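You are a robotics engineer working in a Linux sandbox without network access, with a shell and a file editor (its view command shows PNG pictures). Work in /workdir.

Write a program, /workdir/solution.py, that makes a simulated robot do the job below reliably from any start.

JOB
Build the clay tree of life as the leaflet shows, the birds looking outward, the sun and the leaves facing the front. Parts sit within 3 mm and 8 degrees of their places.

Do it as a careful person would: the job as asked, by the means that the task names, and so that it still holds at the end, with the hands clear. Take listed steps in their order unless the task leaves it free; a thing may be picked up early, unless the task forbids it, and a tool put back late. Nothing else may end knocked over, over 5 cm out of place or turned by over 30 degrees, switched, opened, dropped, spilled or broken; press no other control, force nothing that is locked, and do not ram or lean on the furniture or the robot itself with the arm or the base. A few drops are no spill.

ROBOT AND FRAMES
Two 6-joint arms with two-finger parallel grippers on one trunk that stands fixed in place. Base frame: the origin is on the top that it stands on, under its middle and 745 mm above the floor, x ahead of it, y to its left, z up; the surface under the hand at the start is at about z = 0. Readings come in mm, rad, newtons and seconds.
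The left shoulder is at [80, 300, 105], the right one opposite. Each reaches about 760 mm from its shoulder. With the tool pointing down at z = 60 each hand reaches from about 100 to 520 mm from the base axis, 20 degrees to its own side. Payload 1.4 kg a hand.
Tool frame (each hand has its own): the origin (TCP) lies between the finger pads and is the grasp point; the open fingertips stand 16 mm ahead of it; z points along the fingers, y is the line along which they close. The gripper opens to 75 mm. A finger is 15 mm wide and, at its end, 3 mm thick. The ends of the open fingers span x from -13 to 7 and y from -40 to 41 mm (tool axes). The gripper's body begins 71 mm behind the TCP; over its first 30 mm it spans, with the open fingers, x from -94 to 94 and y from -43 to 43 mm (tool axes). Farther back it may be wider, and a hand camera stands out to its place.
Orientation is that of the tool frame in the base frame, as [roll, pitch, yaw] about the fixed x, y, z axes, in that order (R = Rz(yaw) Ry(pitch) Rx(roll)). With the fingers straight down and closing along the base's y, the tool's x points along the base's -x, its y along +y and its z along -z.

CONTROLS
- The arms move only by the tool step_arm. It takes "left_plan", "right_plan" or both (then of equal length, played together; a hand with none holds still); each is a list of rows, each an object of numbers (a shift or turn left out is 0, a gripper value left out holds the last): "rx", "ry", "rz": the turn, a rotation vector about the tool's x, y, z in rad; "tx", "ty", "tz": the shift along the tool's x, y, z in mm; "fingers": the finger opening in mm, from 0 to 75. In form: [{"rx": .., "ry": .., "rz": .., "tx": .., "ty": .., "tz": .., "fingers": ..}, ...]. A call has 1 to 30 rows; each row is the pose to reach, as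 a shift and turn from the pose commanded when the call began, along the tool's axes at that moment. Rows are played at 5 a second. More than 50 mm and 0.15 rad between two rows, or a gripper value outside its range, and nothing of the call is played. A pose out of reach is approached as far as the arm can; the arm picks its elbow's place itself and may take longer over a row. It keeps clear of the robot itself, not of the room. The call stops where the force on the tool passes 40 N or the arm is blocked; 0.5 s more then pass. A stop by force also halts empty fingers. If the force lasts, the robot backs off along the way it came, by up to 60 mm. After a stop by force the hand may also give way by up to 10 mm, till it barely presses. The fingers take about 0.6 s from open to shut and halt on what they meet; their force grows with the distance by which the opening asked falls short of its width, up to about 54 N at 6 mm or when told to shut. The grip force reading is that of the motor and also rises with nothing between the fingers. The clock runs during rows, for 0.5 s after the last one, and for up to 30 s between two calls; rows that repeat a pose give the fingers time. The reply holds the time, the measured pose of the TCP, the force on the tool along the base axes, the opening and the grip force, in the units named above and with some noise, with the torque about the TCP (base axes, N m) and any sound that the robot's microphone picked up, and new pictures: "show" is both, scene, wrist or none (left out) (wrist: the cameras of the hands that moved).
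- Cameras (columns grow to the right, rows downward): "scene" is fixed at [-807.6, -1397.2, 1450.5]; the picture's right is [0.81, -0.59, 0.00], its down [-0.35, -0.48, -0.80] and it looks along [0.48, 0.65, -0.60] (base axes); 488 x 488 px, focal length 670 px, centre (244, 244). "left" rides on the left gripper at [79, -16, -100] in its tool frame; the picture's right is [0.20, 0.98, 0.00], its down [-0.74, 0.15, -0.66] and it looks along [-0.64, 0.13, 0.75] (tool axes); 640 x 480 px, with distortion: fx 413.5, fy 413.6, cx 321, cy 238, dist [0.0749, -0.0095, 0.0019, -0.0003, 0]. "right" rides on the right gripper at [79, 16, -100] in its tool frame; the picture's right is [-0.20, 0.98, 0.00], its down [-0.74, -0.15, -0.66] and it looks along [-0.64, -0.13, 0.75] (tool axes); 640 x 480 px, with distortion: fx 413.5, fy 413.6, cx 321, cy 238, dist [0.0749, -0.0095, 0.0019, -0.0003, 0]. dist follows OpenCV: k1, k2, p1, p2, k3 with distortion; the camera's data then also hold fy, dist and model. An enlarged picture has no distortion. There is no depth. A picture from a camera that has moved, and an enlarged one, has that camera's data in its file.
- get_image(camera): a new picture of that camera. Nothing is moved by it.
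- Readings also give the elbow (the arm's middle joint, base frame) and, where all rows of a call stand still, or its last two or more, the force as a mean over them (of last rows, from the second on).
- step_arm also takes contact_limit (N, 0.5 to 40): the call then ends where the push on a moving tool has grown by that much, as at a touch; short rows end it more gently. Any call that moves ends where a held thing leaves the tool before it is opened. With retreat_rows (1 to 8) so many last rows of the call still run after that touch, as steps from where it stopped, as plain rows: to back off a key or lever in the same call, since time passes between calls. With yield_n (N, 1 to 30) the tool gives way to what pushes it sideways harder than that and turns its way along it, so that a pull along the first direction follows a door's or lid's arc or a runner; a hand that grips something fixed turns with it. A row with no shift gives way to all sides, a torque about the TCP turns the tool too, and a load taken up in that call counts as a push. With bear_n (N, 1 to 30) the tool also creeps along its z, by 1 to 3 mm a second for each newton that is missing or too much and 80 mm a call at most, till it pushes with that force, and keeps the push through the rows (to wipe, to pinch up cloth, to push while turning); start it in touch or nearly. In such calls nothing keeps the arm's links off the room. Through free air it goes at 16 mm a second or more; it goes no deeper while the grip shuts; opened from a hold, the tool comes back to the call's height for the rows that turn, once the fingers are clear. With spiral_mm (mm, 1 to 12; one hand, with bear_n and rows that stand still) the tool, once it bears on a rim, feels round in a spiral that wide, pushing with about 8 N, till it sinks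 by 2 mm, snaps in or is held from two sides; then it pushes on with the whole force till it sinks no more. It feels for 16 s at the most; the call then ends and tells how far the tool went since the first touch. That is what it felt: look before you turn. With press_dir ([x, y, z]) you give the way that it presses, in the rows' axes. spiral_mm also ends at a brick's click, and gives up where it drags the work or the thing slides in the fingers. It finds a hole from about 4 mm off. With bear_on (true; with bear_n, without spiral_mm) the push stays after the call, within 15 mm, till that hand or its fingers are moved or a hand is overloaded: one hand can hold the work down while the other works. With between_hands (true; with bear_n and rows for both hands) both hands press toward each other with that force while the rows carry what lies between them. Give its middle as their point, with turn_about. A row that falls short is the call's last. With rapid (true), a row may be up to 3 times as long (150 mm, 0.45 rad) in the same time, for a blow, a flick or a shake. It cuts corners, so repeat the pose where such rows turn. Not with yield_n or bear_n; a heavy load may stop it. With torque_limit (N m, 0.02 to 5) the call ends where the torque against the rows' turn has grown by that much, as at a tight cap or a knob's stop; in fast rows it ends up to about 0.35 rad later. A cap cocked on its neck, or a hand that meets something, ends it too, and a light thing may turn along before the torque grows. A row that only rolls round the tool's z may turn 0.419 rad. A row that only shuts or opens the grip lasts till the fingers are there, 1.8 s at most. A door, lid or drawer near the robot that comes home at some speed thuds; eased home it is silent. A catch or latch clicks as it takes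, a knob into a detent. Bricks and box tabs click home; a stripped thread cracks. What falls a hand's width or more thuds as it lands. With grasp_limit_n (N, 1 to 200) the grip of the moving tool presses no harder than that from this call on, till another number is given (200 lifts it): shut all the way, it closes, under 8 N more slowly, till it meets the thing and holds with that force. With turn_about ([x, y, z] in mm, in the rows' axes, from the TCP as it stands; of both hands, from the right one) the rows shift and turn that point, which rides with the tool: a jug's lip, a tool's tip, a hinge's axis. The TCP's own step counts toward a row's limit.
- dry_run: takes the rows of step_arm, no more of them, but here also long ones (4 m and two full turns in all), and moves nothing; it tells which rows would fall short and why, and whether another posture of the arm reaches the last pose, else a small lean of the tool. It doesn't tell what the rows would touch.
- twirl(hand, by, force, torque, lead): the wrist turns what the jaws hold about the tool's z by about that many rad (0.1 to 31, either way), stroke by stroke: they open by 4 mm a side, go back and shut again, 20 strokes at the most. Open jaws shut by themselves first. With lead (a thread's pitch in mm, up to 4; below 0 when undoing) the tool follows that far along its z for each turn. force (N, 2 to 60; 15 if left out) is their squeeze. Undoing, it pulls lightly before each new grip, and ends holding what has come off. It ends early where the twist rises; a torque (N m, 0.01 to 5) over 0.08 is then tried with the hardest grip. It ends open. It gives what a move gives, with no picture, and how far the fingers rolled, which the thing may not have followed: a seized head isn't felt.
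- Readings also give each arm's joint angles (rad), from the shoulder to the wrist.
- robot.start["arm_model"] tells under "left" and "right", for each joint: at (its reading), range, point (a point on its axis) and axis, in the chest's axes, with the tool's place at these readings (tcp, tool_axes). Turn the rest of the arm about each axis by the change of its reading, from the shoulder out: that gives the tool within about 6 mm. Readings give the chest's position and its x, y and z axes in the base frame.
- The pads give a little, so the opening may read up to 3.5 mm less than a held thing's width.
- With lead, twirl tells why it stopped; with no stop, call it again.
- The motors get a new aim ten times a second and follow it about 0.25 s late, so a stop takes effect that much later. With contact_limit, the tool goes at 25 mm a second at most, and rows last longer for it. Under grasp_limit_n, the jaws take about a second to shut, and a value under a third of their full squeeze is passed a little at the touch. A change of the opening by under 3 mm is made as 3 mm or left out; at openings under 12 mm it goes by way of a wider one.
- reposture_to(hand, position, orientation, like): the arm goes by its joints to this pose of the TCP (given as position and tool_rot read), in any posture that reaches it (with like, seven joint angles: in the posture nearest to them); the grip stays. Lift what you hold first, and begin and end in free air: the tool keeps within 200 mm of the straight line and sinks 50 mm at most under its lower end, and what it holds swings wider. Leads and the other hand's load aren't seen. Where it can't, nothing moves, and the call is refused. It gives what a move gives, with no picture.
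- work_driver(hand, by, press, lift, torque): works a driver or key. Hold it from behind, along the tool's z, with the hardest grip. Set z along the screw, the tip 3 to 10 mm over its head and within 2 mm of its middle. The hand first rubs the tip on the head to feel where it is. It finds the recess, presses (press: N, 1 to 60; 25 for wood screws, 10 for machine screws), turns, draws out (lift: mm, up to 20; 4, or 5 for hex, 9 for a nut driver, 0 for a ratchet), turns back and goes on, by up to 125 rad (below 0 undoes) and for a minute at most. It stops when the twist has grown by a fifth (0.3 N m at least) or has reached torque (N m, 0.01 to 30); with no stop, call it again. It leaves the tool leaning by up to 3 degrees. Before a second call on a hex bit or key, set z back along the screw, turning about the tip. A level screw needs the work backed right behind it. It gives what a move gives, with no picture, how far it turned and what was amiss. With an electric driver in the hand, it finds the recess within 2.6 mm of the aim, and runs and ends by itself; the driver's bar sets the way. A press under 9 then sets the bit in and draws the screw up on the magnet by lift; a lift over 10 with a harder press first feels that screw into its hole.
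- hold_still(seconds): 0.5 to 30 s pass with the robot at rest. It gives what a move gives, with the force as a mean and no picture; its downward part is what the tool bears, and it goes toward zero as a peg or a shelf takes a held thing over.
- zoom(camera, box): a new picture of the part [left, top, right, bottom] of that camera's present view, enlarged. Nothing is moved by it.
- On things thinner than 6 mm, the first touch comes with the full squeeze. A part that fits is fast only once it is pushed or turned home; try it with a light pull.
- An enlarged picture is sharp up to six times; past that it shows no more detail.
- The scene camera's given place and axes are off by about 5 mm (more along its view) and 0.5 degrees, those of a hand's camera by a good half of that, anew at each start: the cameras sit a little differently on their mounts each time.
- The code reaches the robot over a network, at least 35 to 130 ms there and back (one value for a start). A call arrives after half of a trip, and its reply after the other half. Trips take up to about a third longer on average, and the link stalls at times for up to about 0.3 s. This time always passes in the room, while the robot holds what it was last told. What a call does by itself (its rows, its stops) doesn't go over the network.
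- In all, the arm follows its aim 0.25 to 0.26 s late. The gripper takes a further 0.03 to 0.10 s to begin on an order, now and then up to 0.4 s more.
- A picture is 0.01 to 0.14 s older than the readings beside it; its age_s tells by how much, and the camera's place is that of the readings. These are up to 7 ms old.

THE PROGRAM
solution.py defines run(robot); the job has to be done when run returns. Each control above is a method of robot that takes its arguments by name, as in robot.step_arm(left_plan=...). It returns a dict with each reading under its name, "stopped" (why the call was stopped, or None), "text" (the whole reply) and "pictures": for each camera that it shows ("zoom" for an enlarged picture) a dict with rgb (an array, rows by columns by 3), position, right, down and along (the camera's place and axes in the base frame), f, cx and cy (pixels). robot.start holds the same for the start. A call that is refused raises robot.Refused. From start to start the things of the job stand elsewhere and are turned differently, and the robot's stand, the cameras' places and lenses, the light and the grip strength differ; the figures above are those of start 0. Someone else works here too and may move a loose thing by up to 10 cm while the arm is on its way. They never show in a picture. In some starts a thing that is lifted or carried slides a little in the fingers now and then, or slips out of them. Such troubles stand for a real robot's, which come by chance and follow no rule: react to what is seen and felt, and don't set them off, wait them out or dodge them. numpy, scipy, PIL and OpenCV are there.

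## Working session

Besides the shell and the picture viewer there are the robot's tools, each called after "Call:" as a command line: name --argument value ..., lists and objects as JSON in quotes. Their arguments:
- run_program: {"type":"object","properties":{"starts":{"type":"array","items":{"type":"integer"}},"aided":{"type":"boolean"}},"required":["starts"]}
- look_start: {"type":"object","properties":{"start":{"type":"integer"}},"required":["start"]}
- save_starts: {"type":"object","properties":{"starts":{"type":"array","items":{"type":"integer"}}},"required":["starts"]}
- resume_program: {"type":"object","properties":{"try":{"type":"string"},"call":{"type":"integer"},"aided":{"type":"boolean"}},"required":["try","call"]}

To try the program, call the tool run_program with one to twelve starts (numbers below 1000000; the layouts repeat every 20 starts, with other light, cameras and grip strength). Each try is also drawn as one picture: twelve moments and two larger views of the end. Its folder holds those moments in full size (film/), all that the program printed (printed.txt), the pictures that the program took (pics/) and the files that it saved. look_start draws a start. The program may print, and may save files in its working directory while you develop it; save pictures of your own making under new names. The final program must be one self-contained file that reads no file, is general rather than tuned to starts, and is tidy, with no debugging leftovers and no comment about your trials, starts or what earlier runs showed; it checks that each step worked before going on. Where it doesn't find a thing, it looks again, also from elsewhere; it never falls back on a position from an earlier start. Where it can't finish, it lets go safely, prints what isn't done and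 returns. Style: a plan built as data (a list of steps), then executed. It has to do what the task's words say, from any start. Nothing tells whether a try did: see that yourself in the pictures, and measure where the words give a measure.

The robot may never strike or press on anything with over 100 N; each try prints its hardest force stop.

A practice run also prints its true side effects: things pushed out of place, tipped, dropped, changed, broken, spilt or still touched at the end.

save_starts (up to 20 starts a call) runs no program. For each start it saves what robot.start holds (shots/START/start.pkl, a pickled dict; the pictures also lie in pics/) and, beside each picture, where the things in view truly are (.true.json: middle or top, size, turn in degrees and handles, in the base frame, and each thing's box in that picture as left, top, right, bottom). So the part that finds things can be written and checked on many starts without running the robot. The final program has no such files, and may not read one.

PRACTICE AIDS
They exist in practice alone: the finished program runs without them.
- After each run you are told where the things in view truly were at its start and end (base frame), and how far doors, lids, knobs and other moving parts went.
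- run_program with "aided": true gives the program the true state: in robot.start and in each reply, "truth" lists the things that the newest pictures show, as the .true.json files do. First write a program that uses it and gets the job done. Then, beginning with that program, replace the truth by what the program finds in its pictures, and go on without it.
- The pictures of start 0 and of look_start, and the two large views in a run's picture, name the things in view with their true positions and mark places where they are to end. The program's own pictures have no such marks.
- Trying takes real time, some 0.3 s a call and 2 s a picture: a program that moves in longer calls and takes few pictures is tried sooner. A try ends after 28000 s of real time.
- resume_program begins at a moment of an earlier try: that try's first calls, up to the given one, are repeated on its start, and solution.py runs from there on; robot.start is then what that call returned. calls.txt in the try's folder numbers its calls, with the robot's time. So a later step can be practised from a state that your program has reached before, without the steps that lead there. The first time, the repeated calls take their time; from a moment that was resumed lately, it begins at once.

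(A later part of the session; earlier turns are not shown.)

```bash
cd /workdir; cat src/h_carry.py src/g_plan.py
```

```text
# --------------------------------------------------------------------------- choosing how to carry a part

BACK_OFF = 48.0     # mm along the fingers between a grip and where the hand starts for it
HOVER = 12.0        # mm over a hole or a post at which a part arrives
SLACK = 14.0        # mm by which the fingers open wider than a part
DROP = 1.0          # mm over its seat at which a part is let go
LIFT = 28.0         # mm that free a part from a rack's hole or stub
HANDY = 280 * X     # a spot that both hands reach well
MEETINGS = (260, -40, 200), (230, 20, 250), (320, -90, 240)     # where a part may go from hand to hand
ARMS_LENGTH = 90.0  # mm along the fingers between such a part and where a hand starts for it

# How a part is carried: how hard that is, the part, the arm, the tool's pose in the part's frame, the part's width
# there, the arm's postures before it takes the part and over its target, and that target.
Carry = namedtuple('Carry', 'cost thing arm grasp width start arrival target', defaults=[None] * 7)
NO_CARRY, COST = Carry(np.inf), attrgetter('cost')


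class Seat:
    """Where a part is to end: its pose in its support's frame, and how far above that it begins to engage."""

    def __init__(self, support, place, rise, peg):
        self.support, self.place, self.rise = support, place, rise
        self.mouth = place.p + (rise - peg) * Z

    def pose(self, height=0.0):
        return self.support.pose * self.place.shifted(height * Z)

    def spin_for(self, thing):
        """Of the turns about its axis with which a part may stand here, the nearest to the one it has."""
        return Pose(R=about(Z, (self.pose().inverse() * thing.pose).yaw if KINDS[thing.kind].spins == ROUND else 0))

    def error_of(self, thing):
        """A part's pose, counted from the one that it should have."""
        return (self.pose() * self.spin_for(thing)).inverse() * thing.pose

    def holds(self, thing, leeway=1.0):
        error = self.error_of(thing)
        return max(length(error.p[:2]) / 2.2, error.p[2] / 2, -error.p[2] / 3.5, error.tilt / 6, abs(error.yaw) / 6) < leeway


def along_fingers(tool, by):
    return tool.shifted(by * tool.up)


def lift_for(thing):
    return thing.seat.rise + HOVER if thing.seat else LIFT


def draw_back(arm, by=BACK_OFF):
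    """Move a hand back along its fingers, as nearly so as it reaches."""
    arm.inch(arm.tool_at(arm.solve(along_fingers(arm.pose, -by), arm.posture, .03)[0]), 3.5, learn=False)


def on_mat(pose):
    return Pose(pose.p * [1, 1, 0], about(Z, pose.yaw))


def lies(pose):
    return pose.tilt > 20


@cache
def grasps_of(kind, grip):
    """The tool's poses in a part's frame for a grip, how awkward each is, and which two of them are as good as one."""
    yaw, pitch, roll = combinations(grip.yaws, range(0, 85, 5), grip.rolls)
    turns = hand_turn(yaw, pitch, roll)
    awkward = np.abs(pitch - 25) / 25 + np.clip(20 - pitch, 0, 40) / 12 + np.abs(roll) / 10
    spin = wrap(yaw - yaw[:, None], 360)
    alike = (pitch == pitch[:, None]) & (roll == roll[:, None]) & np.isin(spin, wrap(np.array(KINDS[kind].spins), 360))
    return Pose(grip.height * Z - turns @ [-1, 0, grip.depth], turns), awkward, alike


def pinches_along(shape, axes):
    """Where two flat pads can meet a shape along the y of some axes: the middles, the widths, how unsure each hold is."""
    local = shape.scatter(30000)[0] @ axes
    cells = np.round(local[:, ::2] / 2).astype(int)
    sides = np.full((2, *np.ptp(cells, axis=0) + 7), -1e3)
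    for side, sign in zip(sides, (1, -1)):
        np.maximum.at(side, tuple((cells - cells.min(0) + 3).T), sign * local[:, 1])
    pads = np.lib.stride_tricks.sliding_window_view(sides, (7, 7), (1, 2))
    reach = pads.max((3, 4))
    touch = pads > reach[..., None, None] - .5
    u, v = np.nonzero(touch[..., 2:5, 2:5].any((3, 4)).all(0) & (np.abs(reach.sum(0) - 32) < 27))
    reach, touch = reach[:, u, v], touch[:, u, v]
    middles = np.insert(2. * (np.c_[u, v] + cells.min(0)), 1, (reach[0] - reach[1]) / 2, axis=1) @ axes.T
    area, lever = touch.sum((2, 3)), length(np.cross(middles - shape.middle, axes[:, 1]))
    aside = length(np.einsum('snuv,kuv->snk', touch, np.indices((7, 7)) - 3)) / area
    doubts = (8 / area + aside / 2).sum(0) + lever / 25 + (lever * shape.volume / 5e6) ** 2 + 6 * abs(np.prod(axes[2, 1:]))
    order = np.argsort(doubts)
    k = order[np.unique(np.floor(middles[order] @ axes / 8)[:, ::2], axis=0, return_index=True)[1]]
    return middles[k], reach.sum(0)[k], doubts[k]


def pinches_of(thing):
    """Grasps from above on a part, however it lies: in groups (the part's width, the grasps, how unsure each is)."""
    yaw, rise = np.array([(yaw, rise) for rise in range(0, 91, 15) for yaw in range(0, 360 if rise else 180, (
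        15 if rise < 60 else 30 if rise < 90 else 360))]).T
    lines = [(axes, *pinch) for axes in about(Z, yaw) @ about(X, rise) if abs(thing.pose.R[2] @ axes[:, 1]) < .6
             for pinch in zip(*pinches_along(thing.shape, axes))]
    axes, middles, widths, doubts = map(np.array, zip(*sorted(lines, key=lambda line: line[-1])[:150]))
    k, angle, flip, depth = combinations(range(len(axes)), range(0, 360, 15), (0, 180), (6, 11.5))
    k = k.astype(int)
    turns = axes[k] @ about(Y, angle) @ about(Z, flip)
    grasps, widths = Pose(middles[k] - turns[..., 2] * depth[:, None] + turns[..., 0], turns), np.ceil(widths[k] / 2) * 2
    for width in np.unique(widths):
        some = np.flatnonzero((widths == width) & ((thing.pose.R @ turns)[:, 2, 2] < -.55))
        spheres = hand_spheres(round(width + 3), 0)
        near = cKDTree(thing.shape.cloud).query(grasps[some](spheres[:, :3]), distance_upper_bound=31)[0]
        some = some[(near > spheres[:, 3]).all(1)]
        yield width, grasps[some], doubts[k[some]] + depth[some] / 6


def flips_of(thing):
    """The turns after which a part looks as before, with what it costs to have its front at the back."""
    if thing.kind in TWO_FACED:
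        return [(Pose(), 0), (Pose(R=about(Z, 180)), 0 if lies(thing.pose) else 50)]
    return [(Pose(), 0)] + [(Pose(40 * Z, about(Y, 180)), 0)] * (thing.kind == 'bead' and bool(lies(thing.pose)))


def apart(a, b):
    """How far two sets of spheres (centres, radii) are from one another, with a margin that grows with their size."""
    return (cdist(a[0], b[0]) - 1.25 * (a[1][:, None] + b[1])).min() - 1.5


def rack_stops(room, thing):
    """The empty holes of the racks, as seats for a part with a peg."""
    kind, footprints = KINDS[thing.kind], cKDTree(room.obstacles(thing, *room.racks).data[:, :2])
    racks = [rack for rack in room.racks if rack.kind == 'peg rack' and footprints.query(rack.pose.p[:2])[0] > 30]
    racks.sort(key=lambda rack: length(rack.pose.p - HANDY))
    for yaws in [ONE_WAY] if kind.spins == ROUND else [(0, 180), (90, -90)]:
        for rack, yaw in product(racks, yaws):
            yield Seat(rack, Pose(RACK_TOP * Z, about(Z, yaw - rack.pose.yaw)), kind.peg, kind.peg)


def mat_stops(room, thing, rests, apart):
    """Free places on the mat, at least so far apart, as seats for a part in some of its ways of resting."""
    footprints, used = cKDTree(room.obstacles(thing).data[:, :2]), []
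    for spot in sorted(room.spots, key=lambda spot: length(spot - HANDY)):
        if len(used) < 10 and all(length(spot - other) >= apart for other in used):
            places = [Pose(spot, about(Z, yaw)) * rest for rest in rests for yaw in (
                range(0, 360, 45) if lies(rest) else ONE_WAY if KINDS[thing.kind].spins == ROUND else (0, 180))]
            places = [place for place in places if footprints.query(place(thing.shape.cloud)[::5, :2])[0].min() > 22]
            used += [spot] * bool(places)
            yield from (Seat(room.mat, place, 0, 0) for place in places)


class Planner:
    """Chooses the arm and the grip that bring a part to a seat, and the way round if no grip serves all the way."""

    def __init__(self, room, thing, seat):
        self.room, self.thing, self.kind, self.obstacles = room, thing, KINDS[thing.kind], room.obstacles(thing)
        self.taking, self.giving, self.left_with = map(cache, (self.taking, self.giving, self.left_with))
        self.seat, (self.known_targets,) = seat, tee(self.find_targets(), 1)

    def efforts(self, arm, pose, grasps, width, rise, away=BACK_OFF):
        """How hard it is to take or leave the part at a pose with each of some grasps (inf: it can't be done).

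        Also gives the postures with the hand drawn away along its fingers, and with the part lifted by rise.
        What the part stands on may be nearly touched, everything else needs more room.
        """
        cloud, tools, arm = self.obstacles.data, pose * grasps, arm.emptied()
        under = length(cloud - pose.p) < 24
        surroundings = [cKDTree(np.vstack([points, -1e3 * Z]), balanced_tree=False) for points in (cloud[~under], cloud[under])]
        off_mat = MAT_THICKNESS * (pose(self.thing.shape.points)[:, 2].min() < -.6 * MAT_THICKNESS)
        spheres = hand_spheres(round(width), arm.sign)
        k = np.flatnonzero((tools(spheres[:, :3])[..., 2] - spheres[:, 3]).min(1) > -off_mat)
        cost, (at, lifted, back) = np.full(len(tools.p), np.inf), np.zeros((3, len(tools.p), 6))
        if len(k):
            at[k], miss = arm.solve(tools[k])
            k = k[miss < .3]
        if len(k):
            lifted[k], miss = arm.solve(tools[k].shifted(rise * Z), at[k])
            back[k], back_miss = arm.solve(along_fingers(tools[k], -away), at[k])
            cost[k] = np.where((miss < .3) & (back_miss < 12), back_miss / 10, np.inf)
        margin = np.minimum([at, lifted] - arm.chain.low, arm.chain.high - [at, lifted]).min((0, 2))
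        cost += 12 * np.maximum(.2 - margin, 0) + 2 * (np.maximum(at[:, 1] - .8, 0) + np.maximum(.9 - at[:, 2], 0))
        stations = [(back, share, min(width + SLACK, OPEN)) for share in (0, .3, .65, 1)]
        stations += [(lifted, share, width) for share in np.linspace(0, 1, int(rise / 15) + 2)]
        for obstacles, least, enough, sink in zip(surroundings, (2.5, .5), (14, 5), (12, 0)):
            free = np.full(len(cost), np.inf)
            for end, share, gap in stations:
                k = np.flatnonzero((cost < np.inf) & (free > least))
                if len(k):
                    free[k] = np.minimum(free[k], self.room.clearance(arm, at[k] + share * (end[k] - at[k]), obstacles,
                                                                      gap, company=False, sink=sink + off_mat))
            cost += np.where(free > least, 2.5 * np.maximum(1 - free / enough, 0), np.inf)
        return cost, back, lifted

    def seating(self, arm, grasps, width, seat):
        """How hard it is to seat the part with each of some grasps, in sight of the hand's camera; the postures over it."""
        cost, _, over = self.efforts(arm, seat.pose(DROP), grasps, width, seat.rise + HOVER)
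        cameras = (seat.pose(seat.rise) * grasps)(arm.calibration.mount.p)
        sight = np.linspace(seat.support.pose(seat.mouth), cameras, 24)[6:]
        return cost + 2 * (self.obstacles.query(sight, distance_upper_bound=4)[0].min(0) < 4), over

    def taking(self, arm, grip, start):
        grasps, awkward, _ = grasps_of(self.thing.kind, grip)
        cost, before, _ = self.efforts(arm, start, grasps, grip.width, lift_for(self.thing))
        return cost + awkward, before

    def giving(self, arm, grip, seat):
        return self.seating(arm, grasps_of(self.thing.kind, grip)[0], grip.width, seat)

    def carry(self, start, seat):
        """The arm and grip that can best take the part from an upright pose to a seat."""
        best = NO_CARRY
        for arm, grip in product(self.room.arms, self.kind.grips):
            taking, before = self.taking(arm, grip, start)
            if taking.min() >= best.cost:
                continue
            (giving, over), (grasps, _, alike) = self.giving(arm, grip, seat), grasps_of(self.thing.kind, grip)
            a, b = np.nonzero(alike & (taking < np.inf)[:, None] & (giving < np.inf))
            cost = taking[a] + giving[b] + .3 * np.abs(before[a] - over[b]).max(1) + length(seat.pose().p - start.p) / 120
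            cost += 3 * (grip is not self.kind.grips[0])
            if cost.min(initial=np.inf) < best.cost:
                a, b = a[cost.argmin()], b[cost.argmin()]
                best = Carry(cost.min(), self.thing, arm, grasps[a], grip.width, before[a], over[b], seat)
        return best

    def find_targets(self):
        room, thing, targets = self.room, self.thing, [(self.seat, 0)]
        yield targets[0]
        for stop in rack_stops(room, thing) if self.kind.peg else mat_stops(room, thing, rests_of(thing.kind)[:1], 30):
            start = stop.pose()
            left = min(self.carry(start, target).cost + left for target, left in targets[:12])
            if left < np.inf:
                targets.append((stop, left + 3))
                yield targets[-1]

    def targets(self):
        """The seat, then stops from which the part can be brought on to it, each with the effort that is then left."""
        return copy(self.known_targets)

    def best_of(self, carry_to):
        """Of the carries to the targets that carry_to(flip, target) gives, the easiest, and the flip that it is for."""
        options = []
        for target, left in self.targets():
            options += [(carry._replace(cost=carry.cost + left + penalty), flip, penalty)
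                        for flip, penalty in flips_of(self.thing) for carry in [carry_to(flip, target)] if carry.arm]
            if sum(not option[-1] for option in options) >= (1 if target is self.seat else 5):
                break
        return min(options, key=lambda option: option[0].cost, default=(NO_CARRY, Pose()))[:2]

    def onward(self, hold, seat):
        """The carry to a seat of the part as it lies in a hand."""
        spins = np.array(self.kind.spins)
        cost, over = self.seating(hold.arm, Pose(np.zeros((len(spins), 3)), about(Z, spins)) * hold.grasp, hold.width, seat)
        cost += .3 * np.abs(over - hold.arm.posture).max(1)
        return hold._replace(cost=cost.min(), arrival=over[cost.argmin()], target=seat) if cost.min() < np.inf else NO_CARRY

    def left_with(self, arm, grip):
        """The effort that is left once an arm holds the part with each grasp of a grip."""
        _, awkward, alike = grasps_of(self.thing.kind, grip)
        left = np.min([self.giving(arm, grip, target)[0] + left for target, left in islice(self.targets(), 8)], 0)
        return np.where(alike, left, np.inf).min(1) + awkward + 3 * (grip is not self.kind.grips[0])

    def handover(self, hold):
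        """The carry that holds the part out to the other hand; its target is the carry with which that one takes it."""
        def hand(arm, grasp, width):
            spheres = hand_spheres(round(width + SLACK), arm.sign)
            return along_fingers(grasp, np.array([[0], [-12], [-28]]))(spheres[:, :3]).reshape(-1, 3), np.tile(spheres[:, 3], 3)

        taker, giving_hand = self.room.other(hold.arm), hand(hold.arm, hold.grasp, hold.width - SLACK / 2)
        for grip in self.kind.grips:
            grasps, left = grasps_of(self.thing.kind, grip)[0], self.left_with(taker, grip)
            usable = [k for k in np.argsort(left) if left[k] < np.inf and grasps.up[k] @ hold.grasp.up < .5]
            k = list(islice((k for k in usable if apart(giving_hand, hand(taker, grasps[k], grip.width)) > 0), 16))
            for spot in MEETINGS if k else ():
                carry = self.meeting(hold, grasps[k], grip.width, left[k], Pose(spot))
                if carry.arm:
                    return carry
        return NO_CARRY

    def meeting(self, hold, grasps, width, left, spot):
        """The best handover at a spot, the other hand taking the part with one of some grasps."""
        giver, taker = hold.arm, self.room.other(hold.arm)
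        turns = hand_turn(*combinations(range(-180, 180, 20), range(10, 111, 20), (-60, -30, 0, 30, 60))) @ hold.grasp.R.T
        places = Pose(-turns @ self.thing.shape.middle, turns)
        giving, gone, offered = self.efforts(giver, spot, places * hold.grasp, hold.width, 0, ARMS_LENGTH)
        free = self.obstacles.query((spot * places)(self.thing.shape.cloud[::20]), distance_upper_bound=30)[0].min(1) > 29
        a, b = combinations(np.flatnonzero(free & (giving < 4)), range(len(left))).reshape(2, -1).astype(int)
        taking, before, taken = self.efforts(taker, spot, places[a] * grasps[b], width, 0, ARMS_LENGTH)
        cost = giving[a] + taking + left[b] + 5
        for k in np.argsort(cost)[:30]:
            spheres = [list(zip(centres, repeat(radii))) for centres, radii in (
                arm_spheres(giver.emptied(), np.array([offered[a[k]], gone[a[k]]]), hold.width),
                arm_spheres(taker, np.array([taken[k], before[k]]), width + SLACK))]
            if cost[k] < np.inf and all(apart(*pair) > least for pair, least in zip(product(*spheres), (0, 25, 10))):
                return hold._replace(cost=cost[k], arrival=offered[a[k]],
                                     target=Carry(0, self.thing, taker, grasps[b[k]], width, before[k]))
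        return NO_CARRY

    def way_on(self, hold):
        """The next carry for the part as it lies in a hand, and the flip that it is for."""
        def flipped(flip):
            return hold._replace(grasp=flip.inverse() * hold.grasp)

        best = self.best_of(lambda flip, target: self.onward(flipped(flip), target))
        for flip in [flip for flip, penalty in flips_of(self.thing) if not penalty]:
            if not best[0].arm:
                best = self.handover(flipped(flip)), flip
        return best

    def pinchings(self):
        """Unlike carries that pick the part up however it lies, the easiest first."""
        carries, given = [], []
        for (width, grasps, doubts), arm in product(pinches_of(self.thing), self.room.arms):
            cost, before, _ = self.efforts(arm, self.thing.pose, grasps, width, LIFT)
            carries += [Carry(cost[k] + doubts[k], self.thing, arm, grasps[k], width, before[k])
                        for k in np.flatnonzero(cost < np.inf)]
        for carry in sorted(carries, key=COST):
            if not any(carry.arm is other.arm and carry.grasp.angle_to(other.grasp) < 20
                       and length(carry.grasp.p - other.grasp.p) < 12 for other in given):
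                given.append(carry)
                yield carry

    def snatch(self):
        """A carry that only picks the part up; if possible so that there is a way on."""
        options = []
        for carry in islice(self.pinchings(), 40):
            options.append(carry._replace(cost=carry.cost + min(self.way_on(carry)[0].cost / 2, 100)))
            if sum(option.cost < 100 for option in options) > 5:
                break
        return min(options, key=COST, default=NO_CARRY)

    def relabelled(self, carry, flip):
        self.thing.put(self.thing.pose * flip, self.thing.carrier)
        return carry

    def fetch(self):
        """The carry that takes the part up, toward its seat if it stands upright."""
        starts = {}
        carry = NO_CARRY if lies(self.thing.pose) else self.relabelled(*self.best_of(
            lambda flip, target: self.carry(starts.setdefault(flip.yaw, self.thing.pose * flip), target)))
        return carry if carry.arm else self.snatch()
# --------------------------------------------------------------------------- the job as data

ROUND, ONE_WAY = range(-180, 180, 15), (0,)
BOUGHS = 'long bough', 'short bough'
TWO_FACED = 'sun', 'leaf', *BOUGHS      # of their two like faces, the one that is nearer the front stays the front

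# A grip on an upright part: the height at which the fingers close, how far toward their tips that lies, the part's
# width there; the ways that the fingers may point round the part's axis (0 closes along its y), and roll.
Grip = namedtuple('Grip', 'height depth width yaws rolls', defaults=[ROUND, (0,)])
ALONG_X, ALONG_Y = (-90, 90), (0, 180)
ACROSS_LIMBS = -120, -105, -90, -75, -60, -50, 50, 60, 75, 90, 105, 120

# A kind of part: the turns about its axis that leave it as it was, its peg's length, and its grips, the surest first.
Kind = namedtuple('Kind', 'spins peg grips')
KINDS = {
    'trunk': Kind(ONE_WAY, 0, [Grip(142, 3, 14, ALONG_X + ALONG_Y)]),
    'long bough': Kind(ONE_WAY, 0, [Grip(15, 9, 37, ACROSS_LIMBS)]),
    'short bough': Kind(ONE_WAY, 0, [Grip(15, 9, 37, ACROSS_LIMBS)]),
    'bead': Kind(ROUND, 0, [Grip(20, 2, 40)]),
    'sun': Kind(ONE_WAY, 0, [Grip(47, 3, 14, ALONG_X)]),
    'bird': Kind(ONE_WAY, 14, [Grip(17, 7, 21, ALONG_X, (0, -6, 6, -12, 12))]),
    'pink flower': Kind(ROUND, 14, [Grip(21, 3, 33)]),
    'yellow flower': Kind(ROUND, 14, [Grip(21, 3, 33)]),
    'holder': Kind(ROUND, 14, [Grip(21.5, 10, 24.5)]),
    'pear': Kind(ROUND, 14, [Grip(15, 6, 24)]),
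    'apple': Kind(ROUND, 14, [Grip(15.5, 5, 25.5)]),
    'leaf': Kind(ONE_WAY, 14, [Grip(25, 8, 8, ALONG_X), Grip(18.5, 6, 22, ALONG_Y)]),
    'candle': Kind(ROUND, 0, [Grip(48, 0, 14)]),
}


@cache
def rests_of(kind):
    """The ways that a part can rest on the mat with its middle over the origin: upright, then the steadiest first."""
    shape = SHAPES[kind]
    tilt, spin = combinations(range(0, 181, 2), (0,) if KINDS[kind].spins == ROUND else range(0, 360, 4))
    turns = about(Y, tilt) @ about(Z, spin)
    heights = ((shape.middle - thinned(shape.points, 1)) @ turns[:, 2].T).max(0)
    order = np.argsort(heights)
    ups = turns[order, 2]
    steady = [k for rank, k in enumerate(order) if tilt[k] > 10 and (ups[:rank] @ ups[rank] < .985).all()]
    return [Pose(heights[k] * Z - turns[k] @ shape.middle, turns[k]) for k in [0] + steady]


# A step of the leaflet: which part goes onto which, where its origin ends in that one's frame (x to the back, y to
# the left), the height of the hole's mouth or the post's top in that frame, and the part's turn (a bird's beak
# points along -y).
Step = namedtuple('Step', 'name kind onto at mouth yaw', defaults=[0])
PLAN = [
    Step('pear', 'pear', 'trunk', (-34, 40, 20), 22),
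    Step('apple', 'apple', 'trunk', (-34, -40, 20), 22),
    Step('long bough', 'long bough', 'trunk', (0, 0, 60), 162),
    Step('left leaf', 'leaf', 'long bough', (0, 55, 22), 22),
    Step('right leaf', 'leaf', 'long bough', (0, -55, 22), 22),
    Step('left pink flower', 'pink flower', 'long bough', (0, 100, 32), 32),
    Step('right pink flower', 'pink flower', 'long bough', (0, -100, 32), 32),
    Step('left holder', 'holder', 'long bough', (0, 148, 50), 52),
    Step('right holder', 'holder', 'long bough', (0, -148, 50), 52),
    Step('bead', 'bead', 'trunk', (0, 0, 82), 162),
    Step('short bough', 'short bough', 'trunk', (0, 0, 122), 162),
    Step('sun', 'sun', 'trunk', (0, 0, 144), 162),
    Step('left yellow flower', 'yellow flower', 'short bough', (0, 50, 28), 28),
    Step('right yellow flower', 'yellow flower', 'short bough', (0, -50, 28), 28),
    Step('left bird', 'bird', 'short bough', (0, 94, 46), 46, 180),
    Step('right bird', 'bird', 'short bough', (0, -94, 46), 46),
    Step('left candle', 'candle', 'left holder', (0, 0, 9), 22),
    Step('right candle', 'candle', 'right holder', (0, 0, 9), 22),
]
```

View /workdir/runs/022_start6/film.png

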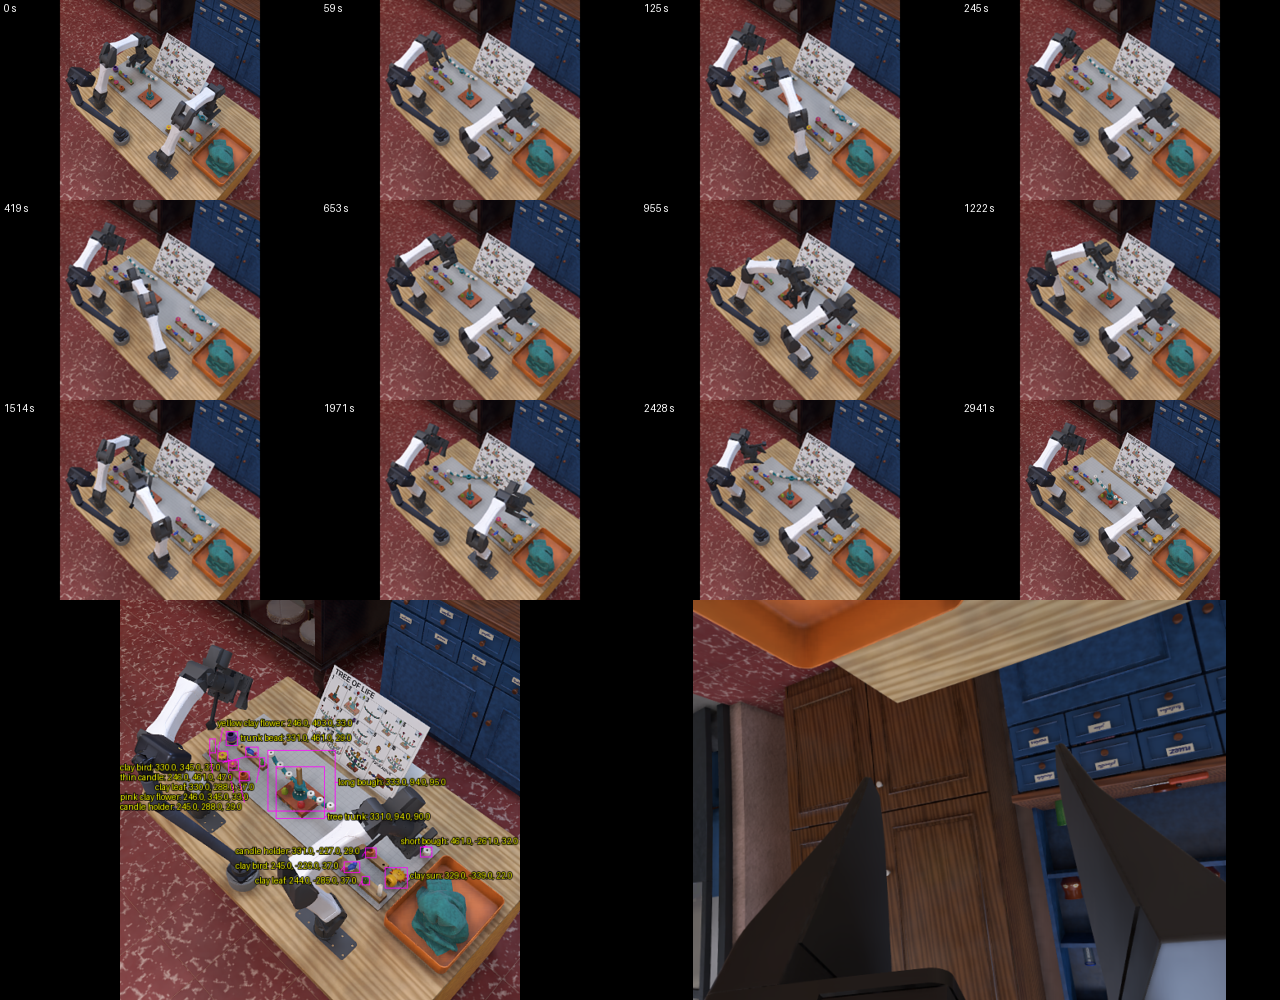

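```bash
cd /workdir; grep -vE "stops so far: ., the hardest at 40 N'\]" runs/022_start6/log.txt | awk -F'[][]' '$2>=280 && $2<=400' | grep -v "fit#" | cut -c1-220 | head -60; echo ......; grep -vE "stops so far: ., the hardest at 40 N'\]" runs/022_start6/log.txt | awk -F'[][]' '$2>=596' | grep -E "DROP|PRINT|TAKE|REDIRECT|text|PLAC|STATE" | cut -c1-220 | head -50
```

```text
[280]   sweep right 10 off [0.7 -1.2 0.7]
[282]   sweep right 16 off [2.7 -3.7 -2.1]
[284]   sweep right 9 off [0.6 0. 1.9]
[286]   sweep right 19 off [-0.7 -0.8 1.2]
[286]   found trunk [353.1 95.5 -0. ] yaw 0.03 tilt 0.00
[286]   found apple [462.8 -222.4  13.7] yaw -112.34 tilt 94.07
[286]   found long bough [480.5 315.6  0.2] yaw 0.04 tilt 0.04
[286] area [[298.1 -393.6]
[286]   built pear [-0.2 -0.2 0. ] tilt 0.15 yaw -0.00 world [319.4 135.7 20. ]
[286] STATE c286 call 286 real 1080 cpu 85 {'reposture_to': 1, 'step_arm': 869, 'get_image': 98, 'zoom': 18}
[286] STEP apple
[286] TAKE apple [462.8 -222.4  13.7] right yaw 73 w 6.00 at [-3. -1.8 -7. ] pitch 90 roll 0 cost 8.21 lies 94.07 
[287]   fingers 20.00 gap 19.70 force 0.00
[288]   sweep right 14 off [-2.4 -2.6 0.2]
[290]   inch right off [1.3 -1.6 0.6] deg 0.42 F [0.4 -0.3 0.3]
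[291]   inch right off [-0.6 1.2 10.6] deg 1.05 F [-1.7 2.  4. ]
[292]   inch right off [0.7 1.3 10.1] deg 1.24 F [-4.1 0.9 6.2]
[293]   inch right off [1. 1.3 9.7] deg 1.28 F [-8.2 1.  7. ]
[294]   inch right off [1. 1.5 9.6] deg 1.16 F [-7.9 -0.3 9. ]
[295]   inch right off [1.1 1.6 9.2] deg 1.12 F [-7.6 2.1 11.2]
[296]   inch right off [1.1 1.8 9.1] deg 1.17 F [-5.1 2.9 12.3]
[297]   fingers 0 gap 0.00 force 43.70
[298]   fingers None gap 0.00 force 43.40
[298] PRINT Setback: the fingers did not close on the apple.
[298] STATE c298 call 298 real 1227 cpu 98 {'reposture_to': 1, 'step_arm': 1003, 'get_image': 98, 'zoom': 19}
[299]   fingers None gap 75.00 force 0.10
[300]   fingers None gap 0.00 force 43.50
[302]   inch right off [ 3.  -3. -18.9] deg 1.28 F [1. 1.9 1.3]
[303]   inch right off [ 1.7 -4.9 -21.3] deg 1.83 F [0.4 0.3 -0.6]
[304]   inch right off [-2.  -6.1 -23.4] deg 2.61 F [-1.9 -1.3 -1.1]
[305]   inch right off [-0.1 -4. -22.9] deg 2.45 F [-0.4 0.1 -1.2]
[306]   inch right off [-1.7 -5.3 -21.8] deg 2.49 F [0. -0.6 -0.1]
[307]   inch right off [-1.4 -4.3 -20.5] deg 2.34 F [-0.2 -0.4 0.2]
[308]   inch right off [-1.1 -3.5 -19.6] deg 2.12 F [1.7 1.4 1.8]
[309]   inch right off [-1.2 -3.8 -20.2] deg 2.50 F [-1.3 -0.7 -0.5]
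[310]   sweep left 1 off [-0. -1. 0.]
[311]   sweep right 15 off [10.4 -3.3 -8.3]
[312]   sweep left 24 off [1.6 0.2 -0.6]
[314]   sweep left 15 off [-0.6 -1. -0.7]
[316]   sweep left 9 off [0.7 0.1 1.9]
[318]   sweep left 8 off [0.3 1. -0.5]
[320]   sweep left 13 off [0.4 -0.5 2.6]
[323]   sweep left 34 off [-0.6 -2.5 -0.6]
[325]   sweep left 9 off [0.1 -2.2 -0. ]
[327]   sweep left 22 off [1.2 0.1 1.9]
[329]   sweep left 7 off [-1.4 -0.5 -0.2]
[331]   sweep left 12 off [-1. -1.8 0.5]
[334]   sweep left 40 off [1.3 2.5 -1.9]
[336]   sweep left 26 off [0. -1.3 -0.2]
[338]   sweep left 12 off [-0.6 1.5 1.2]
[340]   sweep left 8 off [1.3 -1. -0.3]
[342]   sweep left 16 off [-2.2 -1.1 0.2]
[343]   sweep right 23 off [ 8.9 -7.4 -13.9]
[345]   sweep right 14 off [ 9.5  1.9 -16.5]
[347]   sweep right 8 off [13.1  8.5 -10.9]
[349]   sweep right 13 off [10.8  3.3 -11.8]
[351]   sweep right 6 off [10.2 -0.2 -12.9]
[354]   sweep right 44 off [ 9.2 -3.8 -14.9]
[356]   sweep right 8 off [ 9.8 -2.5 -14.4]
[358]   sweep right 17 off [ 4.9  6.2 -17.2]
......
[596] STATE c596 call 596 real 2671 cpu 208 {'reposture_to': 1, 'step_arm': 2214, 'get_image': 176, 'zoom': 35}
[596] TAKE long bough [464.4 244.4 -0.1] left yaw -50 w 37 at [-0.  1.4 15. ] pitch 45 roll 0 cost 4.45 lies 0.28 
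[608] PRINT Setback: the fingers did not close on the long bough.
[608] STATE c608 call 608 real 2817 cpu 209 {'reposture_to': 1, 'step_arm': 2358, 'get_image': 176, 'zoom': 36}
[614] text step_arm ['stops so far: 1, the hardest at 40 N', 'stopped in row 5 (left hand): the force on the tool passed its limit at 40 N (the readings are from after the stop); the commanded pose is now the measured on
[615] PRINT Setback: the left arm stopped: stopped in row 5 (left hand): the force on the tool passed its limit at 40 N (the readings are from after the stop); the commanded pose is now the measured one.
[615] STATE c615 call 615 real 2884 cpu 209 {'reposture_to': 5, 'step_arm': 2421, 'get_image': 176, 'zoom': 36}
[691] STATE c691 call 691 real 3232 cpu 218 {'reposture_to': 5, 'step_arm': 2739, 'get_image': 198, 'zoom': 36}
[691] TAKE long bough [476.1 239.6 -0. ] left yaw -54 w 37 at [-0.  1.4 15. ] pitch 45 roll 0 cost 4.46 lies 0.27 
[704] text step_arm ['stops so far: 1, the hardest at 40 N', 'stopped in row 1 (left hand): the held thing left the tool; the commanded pose is now the measured one']
[706] PRINT Setback: the fingers did not close on the long bough.
[706] STATE c706 call 706 real 3409 cpu 220 {'reposture_to': 9, 'step_arm': 2911, 'get_image': 198, 'zoom': 36}
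[783] STATE c783 call 783 real 3759 cpu 228 {'reposture_to': 9, 'step_arm': 3231, 'get_image': 219, 'zoom': 36}
[783] TAKE long bough [477.3 223.1  0.1] left yaw -54 w 37 at [-0.  1.4 15. ] pitch 45 roll 0 cost 4.38 lies 0.11 
[796] text step_arm ['stops so far: 1, the hardest at 40 N', 'stopped in row 1 (left hand): the held thing left the tool; the commanded pose is now the measured one']
[798] PRINT Setback: the fingers did not close on the long bough.
[798] STATE c798 call 798 real 3957 cpu 230 {'reposture_to': 11, 'step_arm': 3424, 'get_image': 219, 'zoom': 38}
[809] TAKE long bough [477.8 222.7  0. ] left yaw -54 w 37 at [-0.  1.4 15. ] pitch 45 roll 0 cost 4.39 lies 0.32 
[814] text step_arm ['stops so far: 2, the hardest at 40 N', 'stopped in row 8 (left hand): the force on the tool passed its limit at 40 N (the readings are from after the stop); the commanded pose is now the measured on
[815] PRINT Setback: the left arm stopped: stopped in row 8 (left hand): the force on the tool passed its limit at 40 N (the readings are from after the stop); the commanded pose is now the measured one.
[815] STATE c815 call 815 real 4197 cpu 239 {'reposture_to': 14, 'step_arm': 3652, 'get_image': 219, 'zoom': 39}
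[891] STATE c891 call 891 real 4519 cpu 249 {'reposture_to': 14, 'step_arm': 3943, 'get_image': 239, 'zoom': 39}
[891] TAKE long bough [481.4 216.8  0.1] left yaw -56 w 37 at [-0.  1.4 15. ] pitch 45 roll 0 cost 4.37 lies 0.10 
[941] PRINT Setback: the long bough is not to be seen at its seat.
[941] STATE c941 call 941 real 4935 cpu 322 {'reposture_to': 14, 'step_arm': 4269, 'get_image': 243, 'zoom': 51}
[1007] STATE c1007 call 1007 real 5104 cpu 331 {'reposture_to': 14, 'step_arm': 4408, 'get_image': 263, 'zoom': 51}
[1007] PRINT ok left to do: []
```

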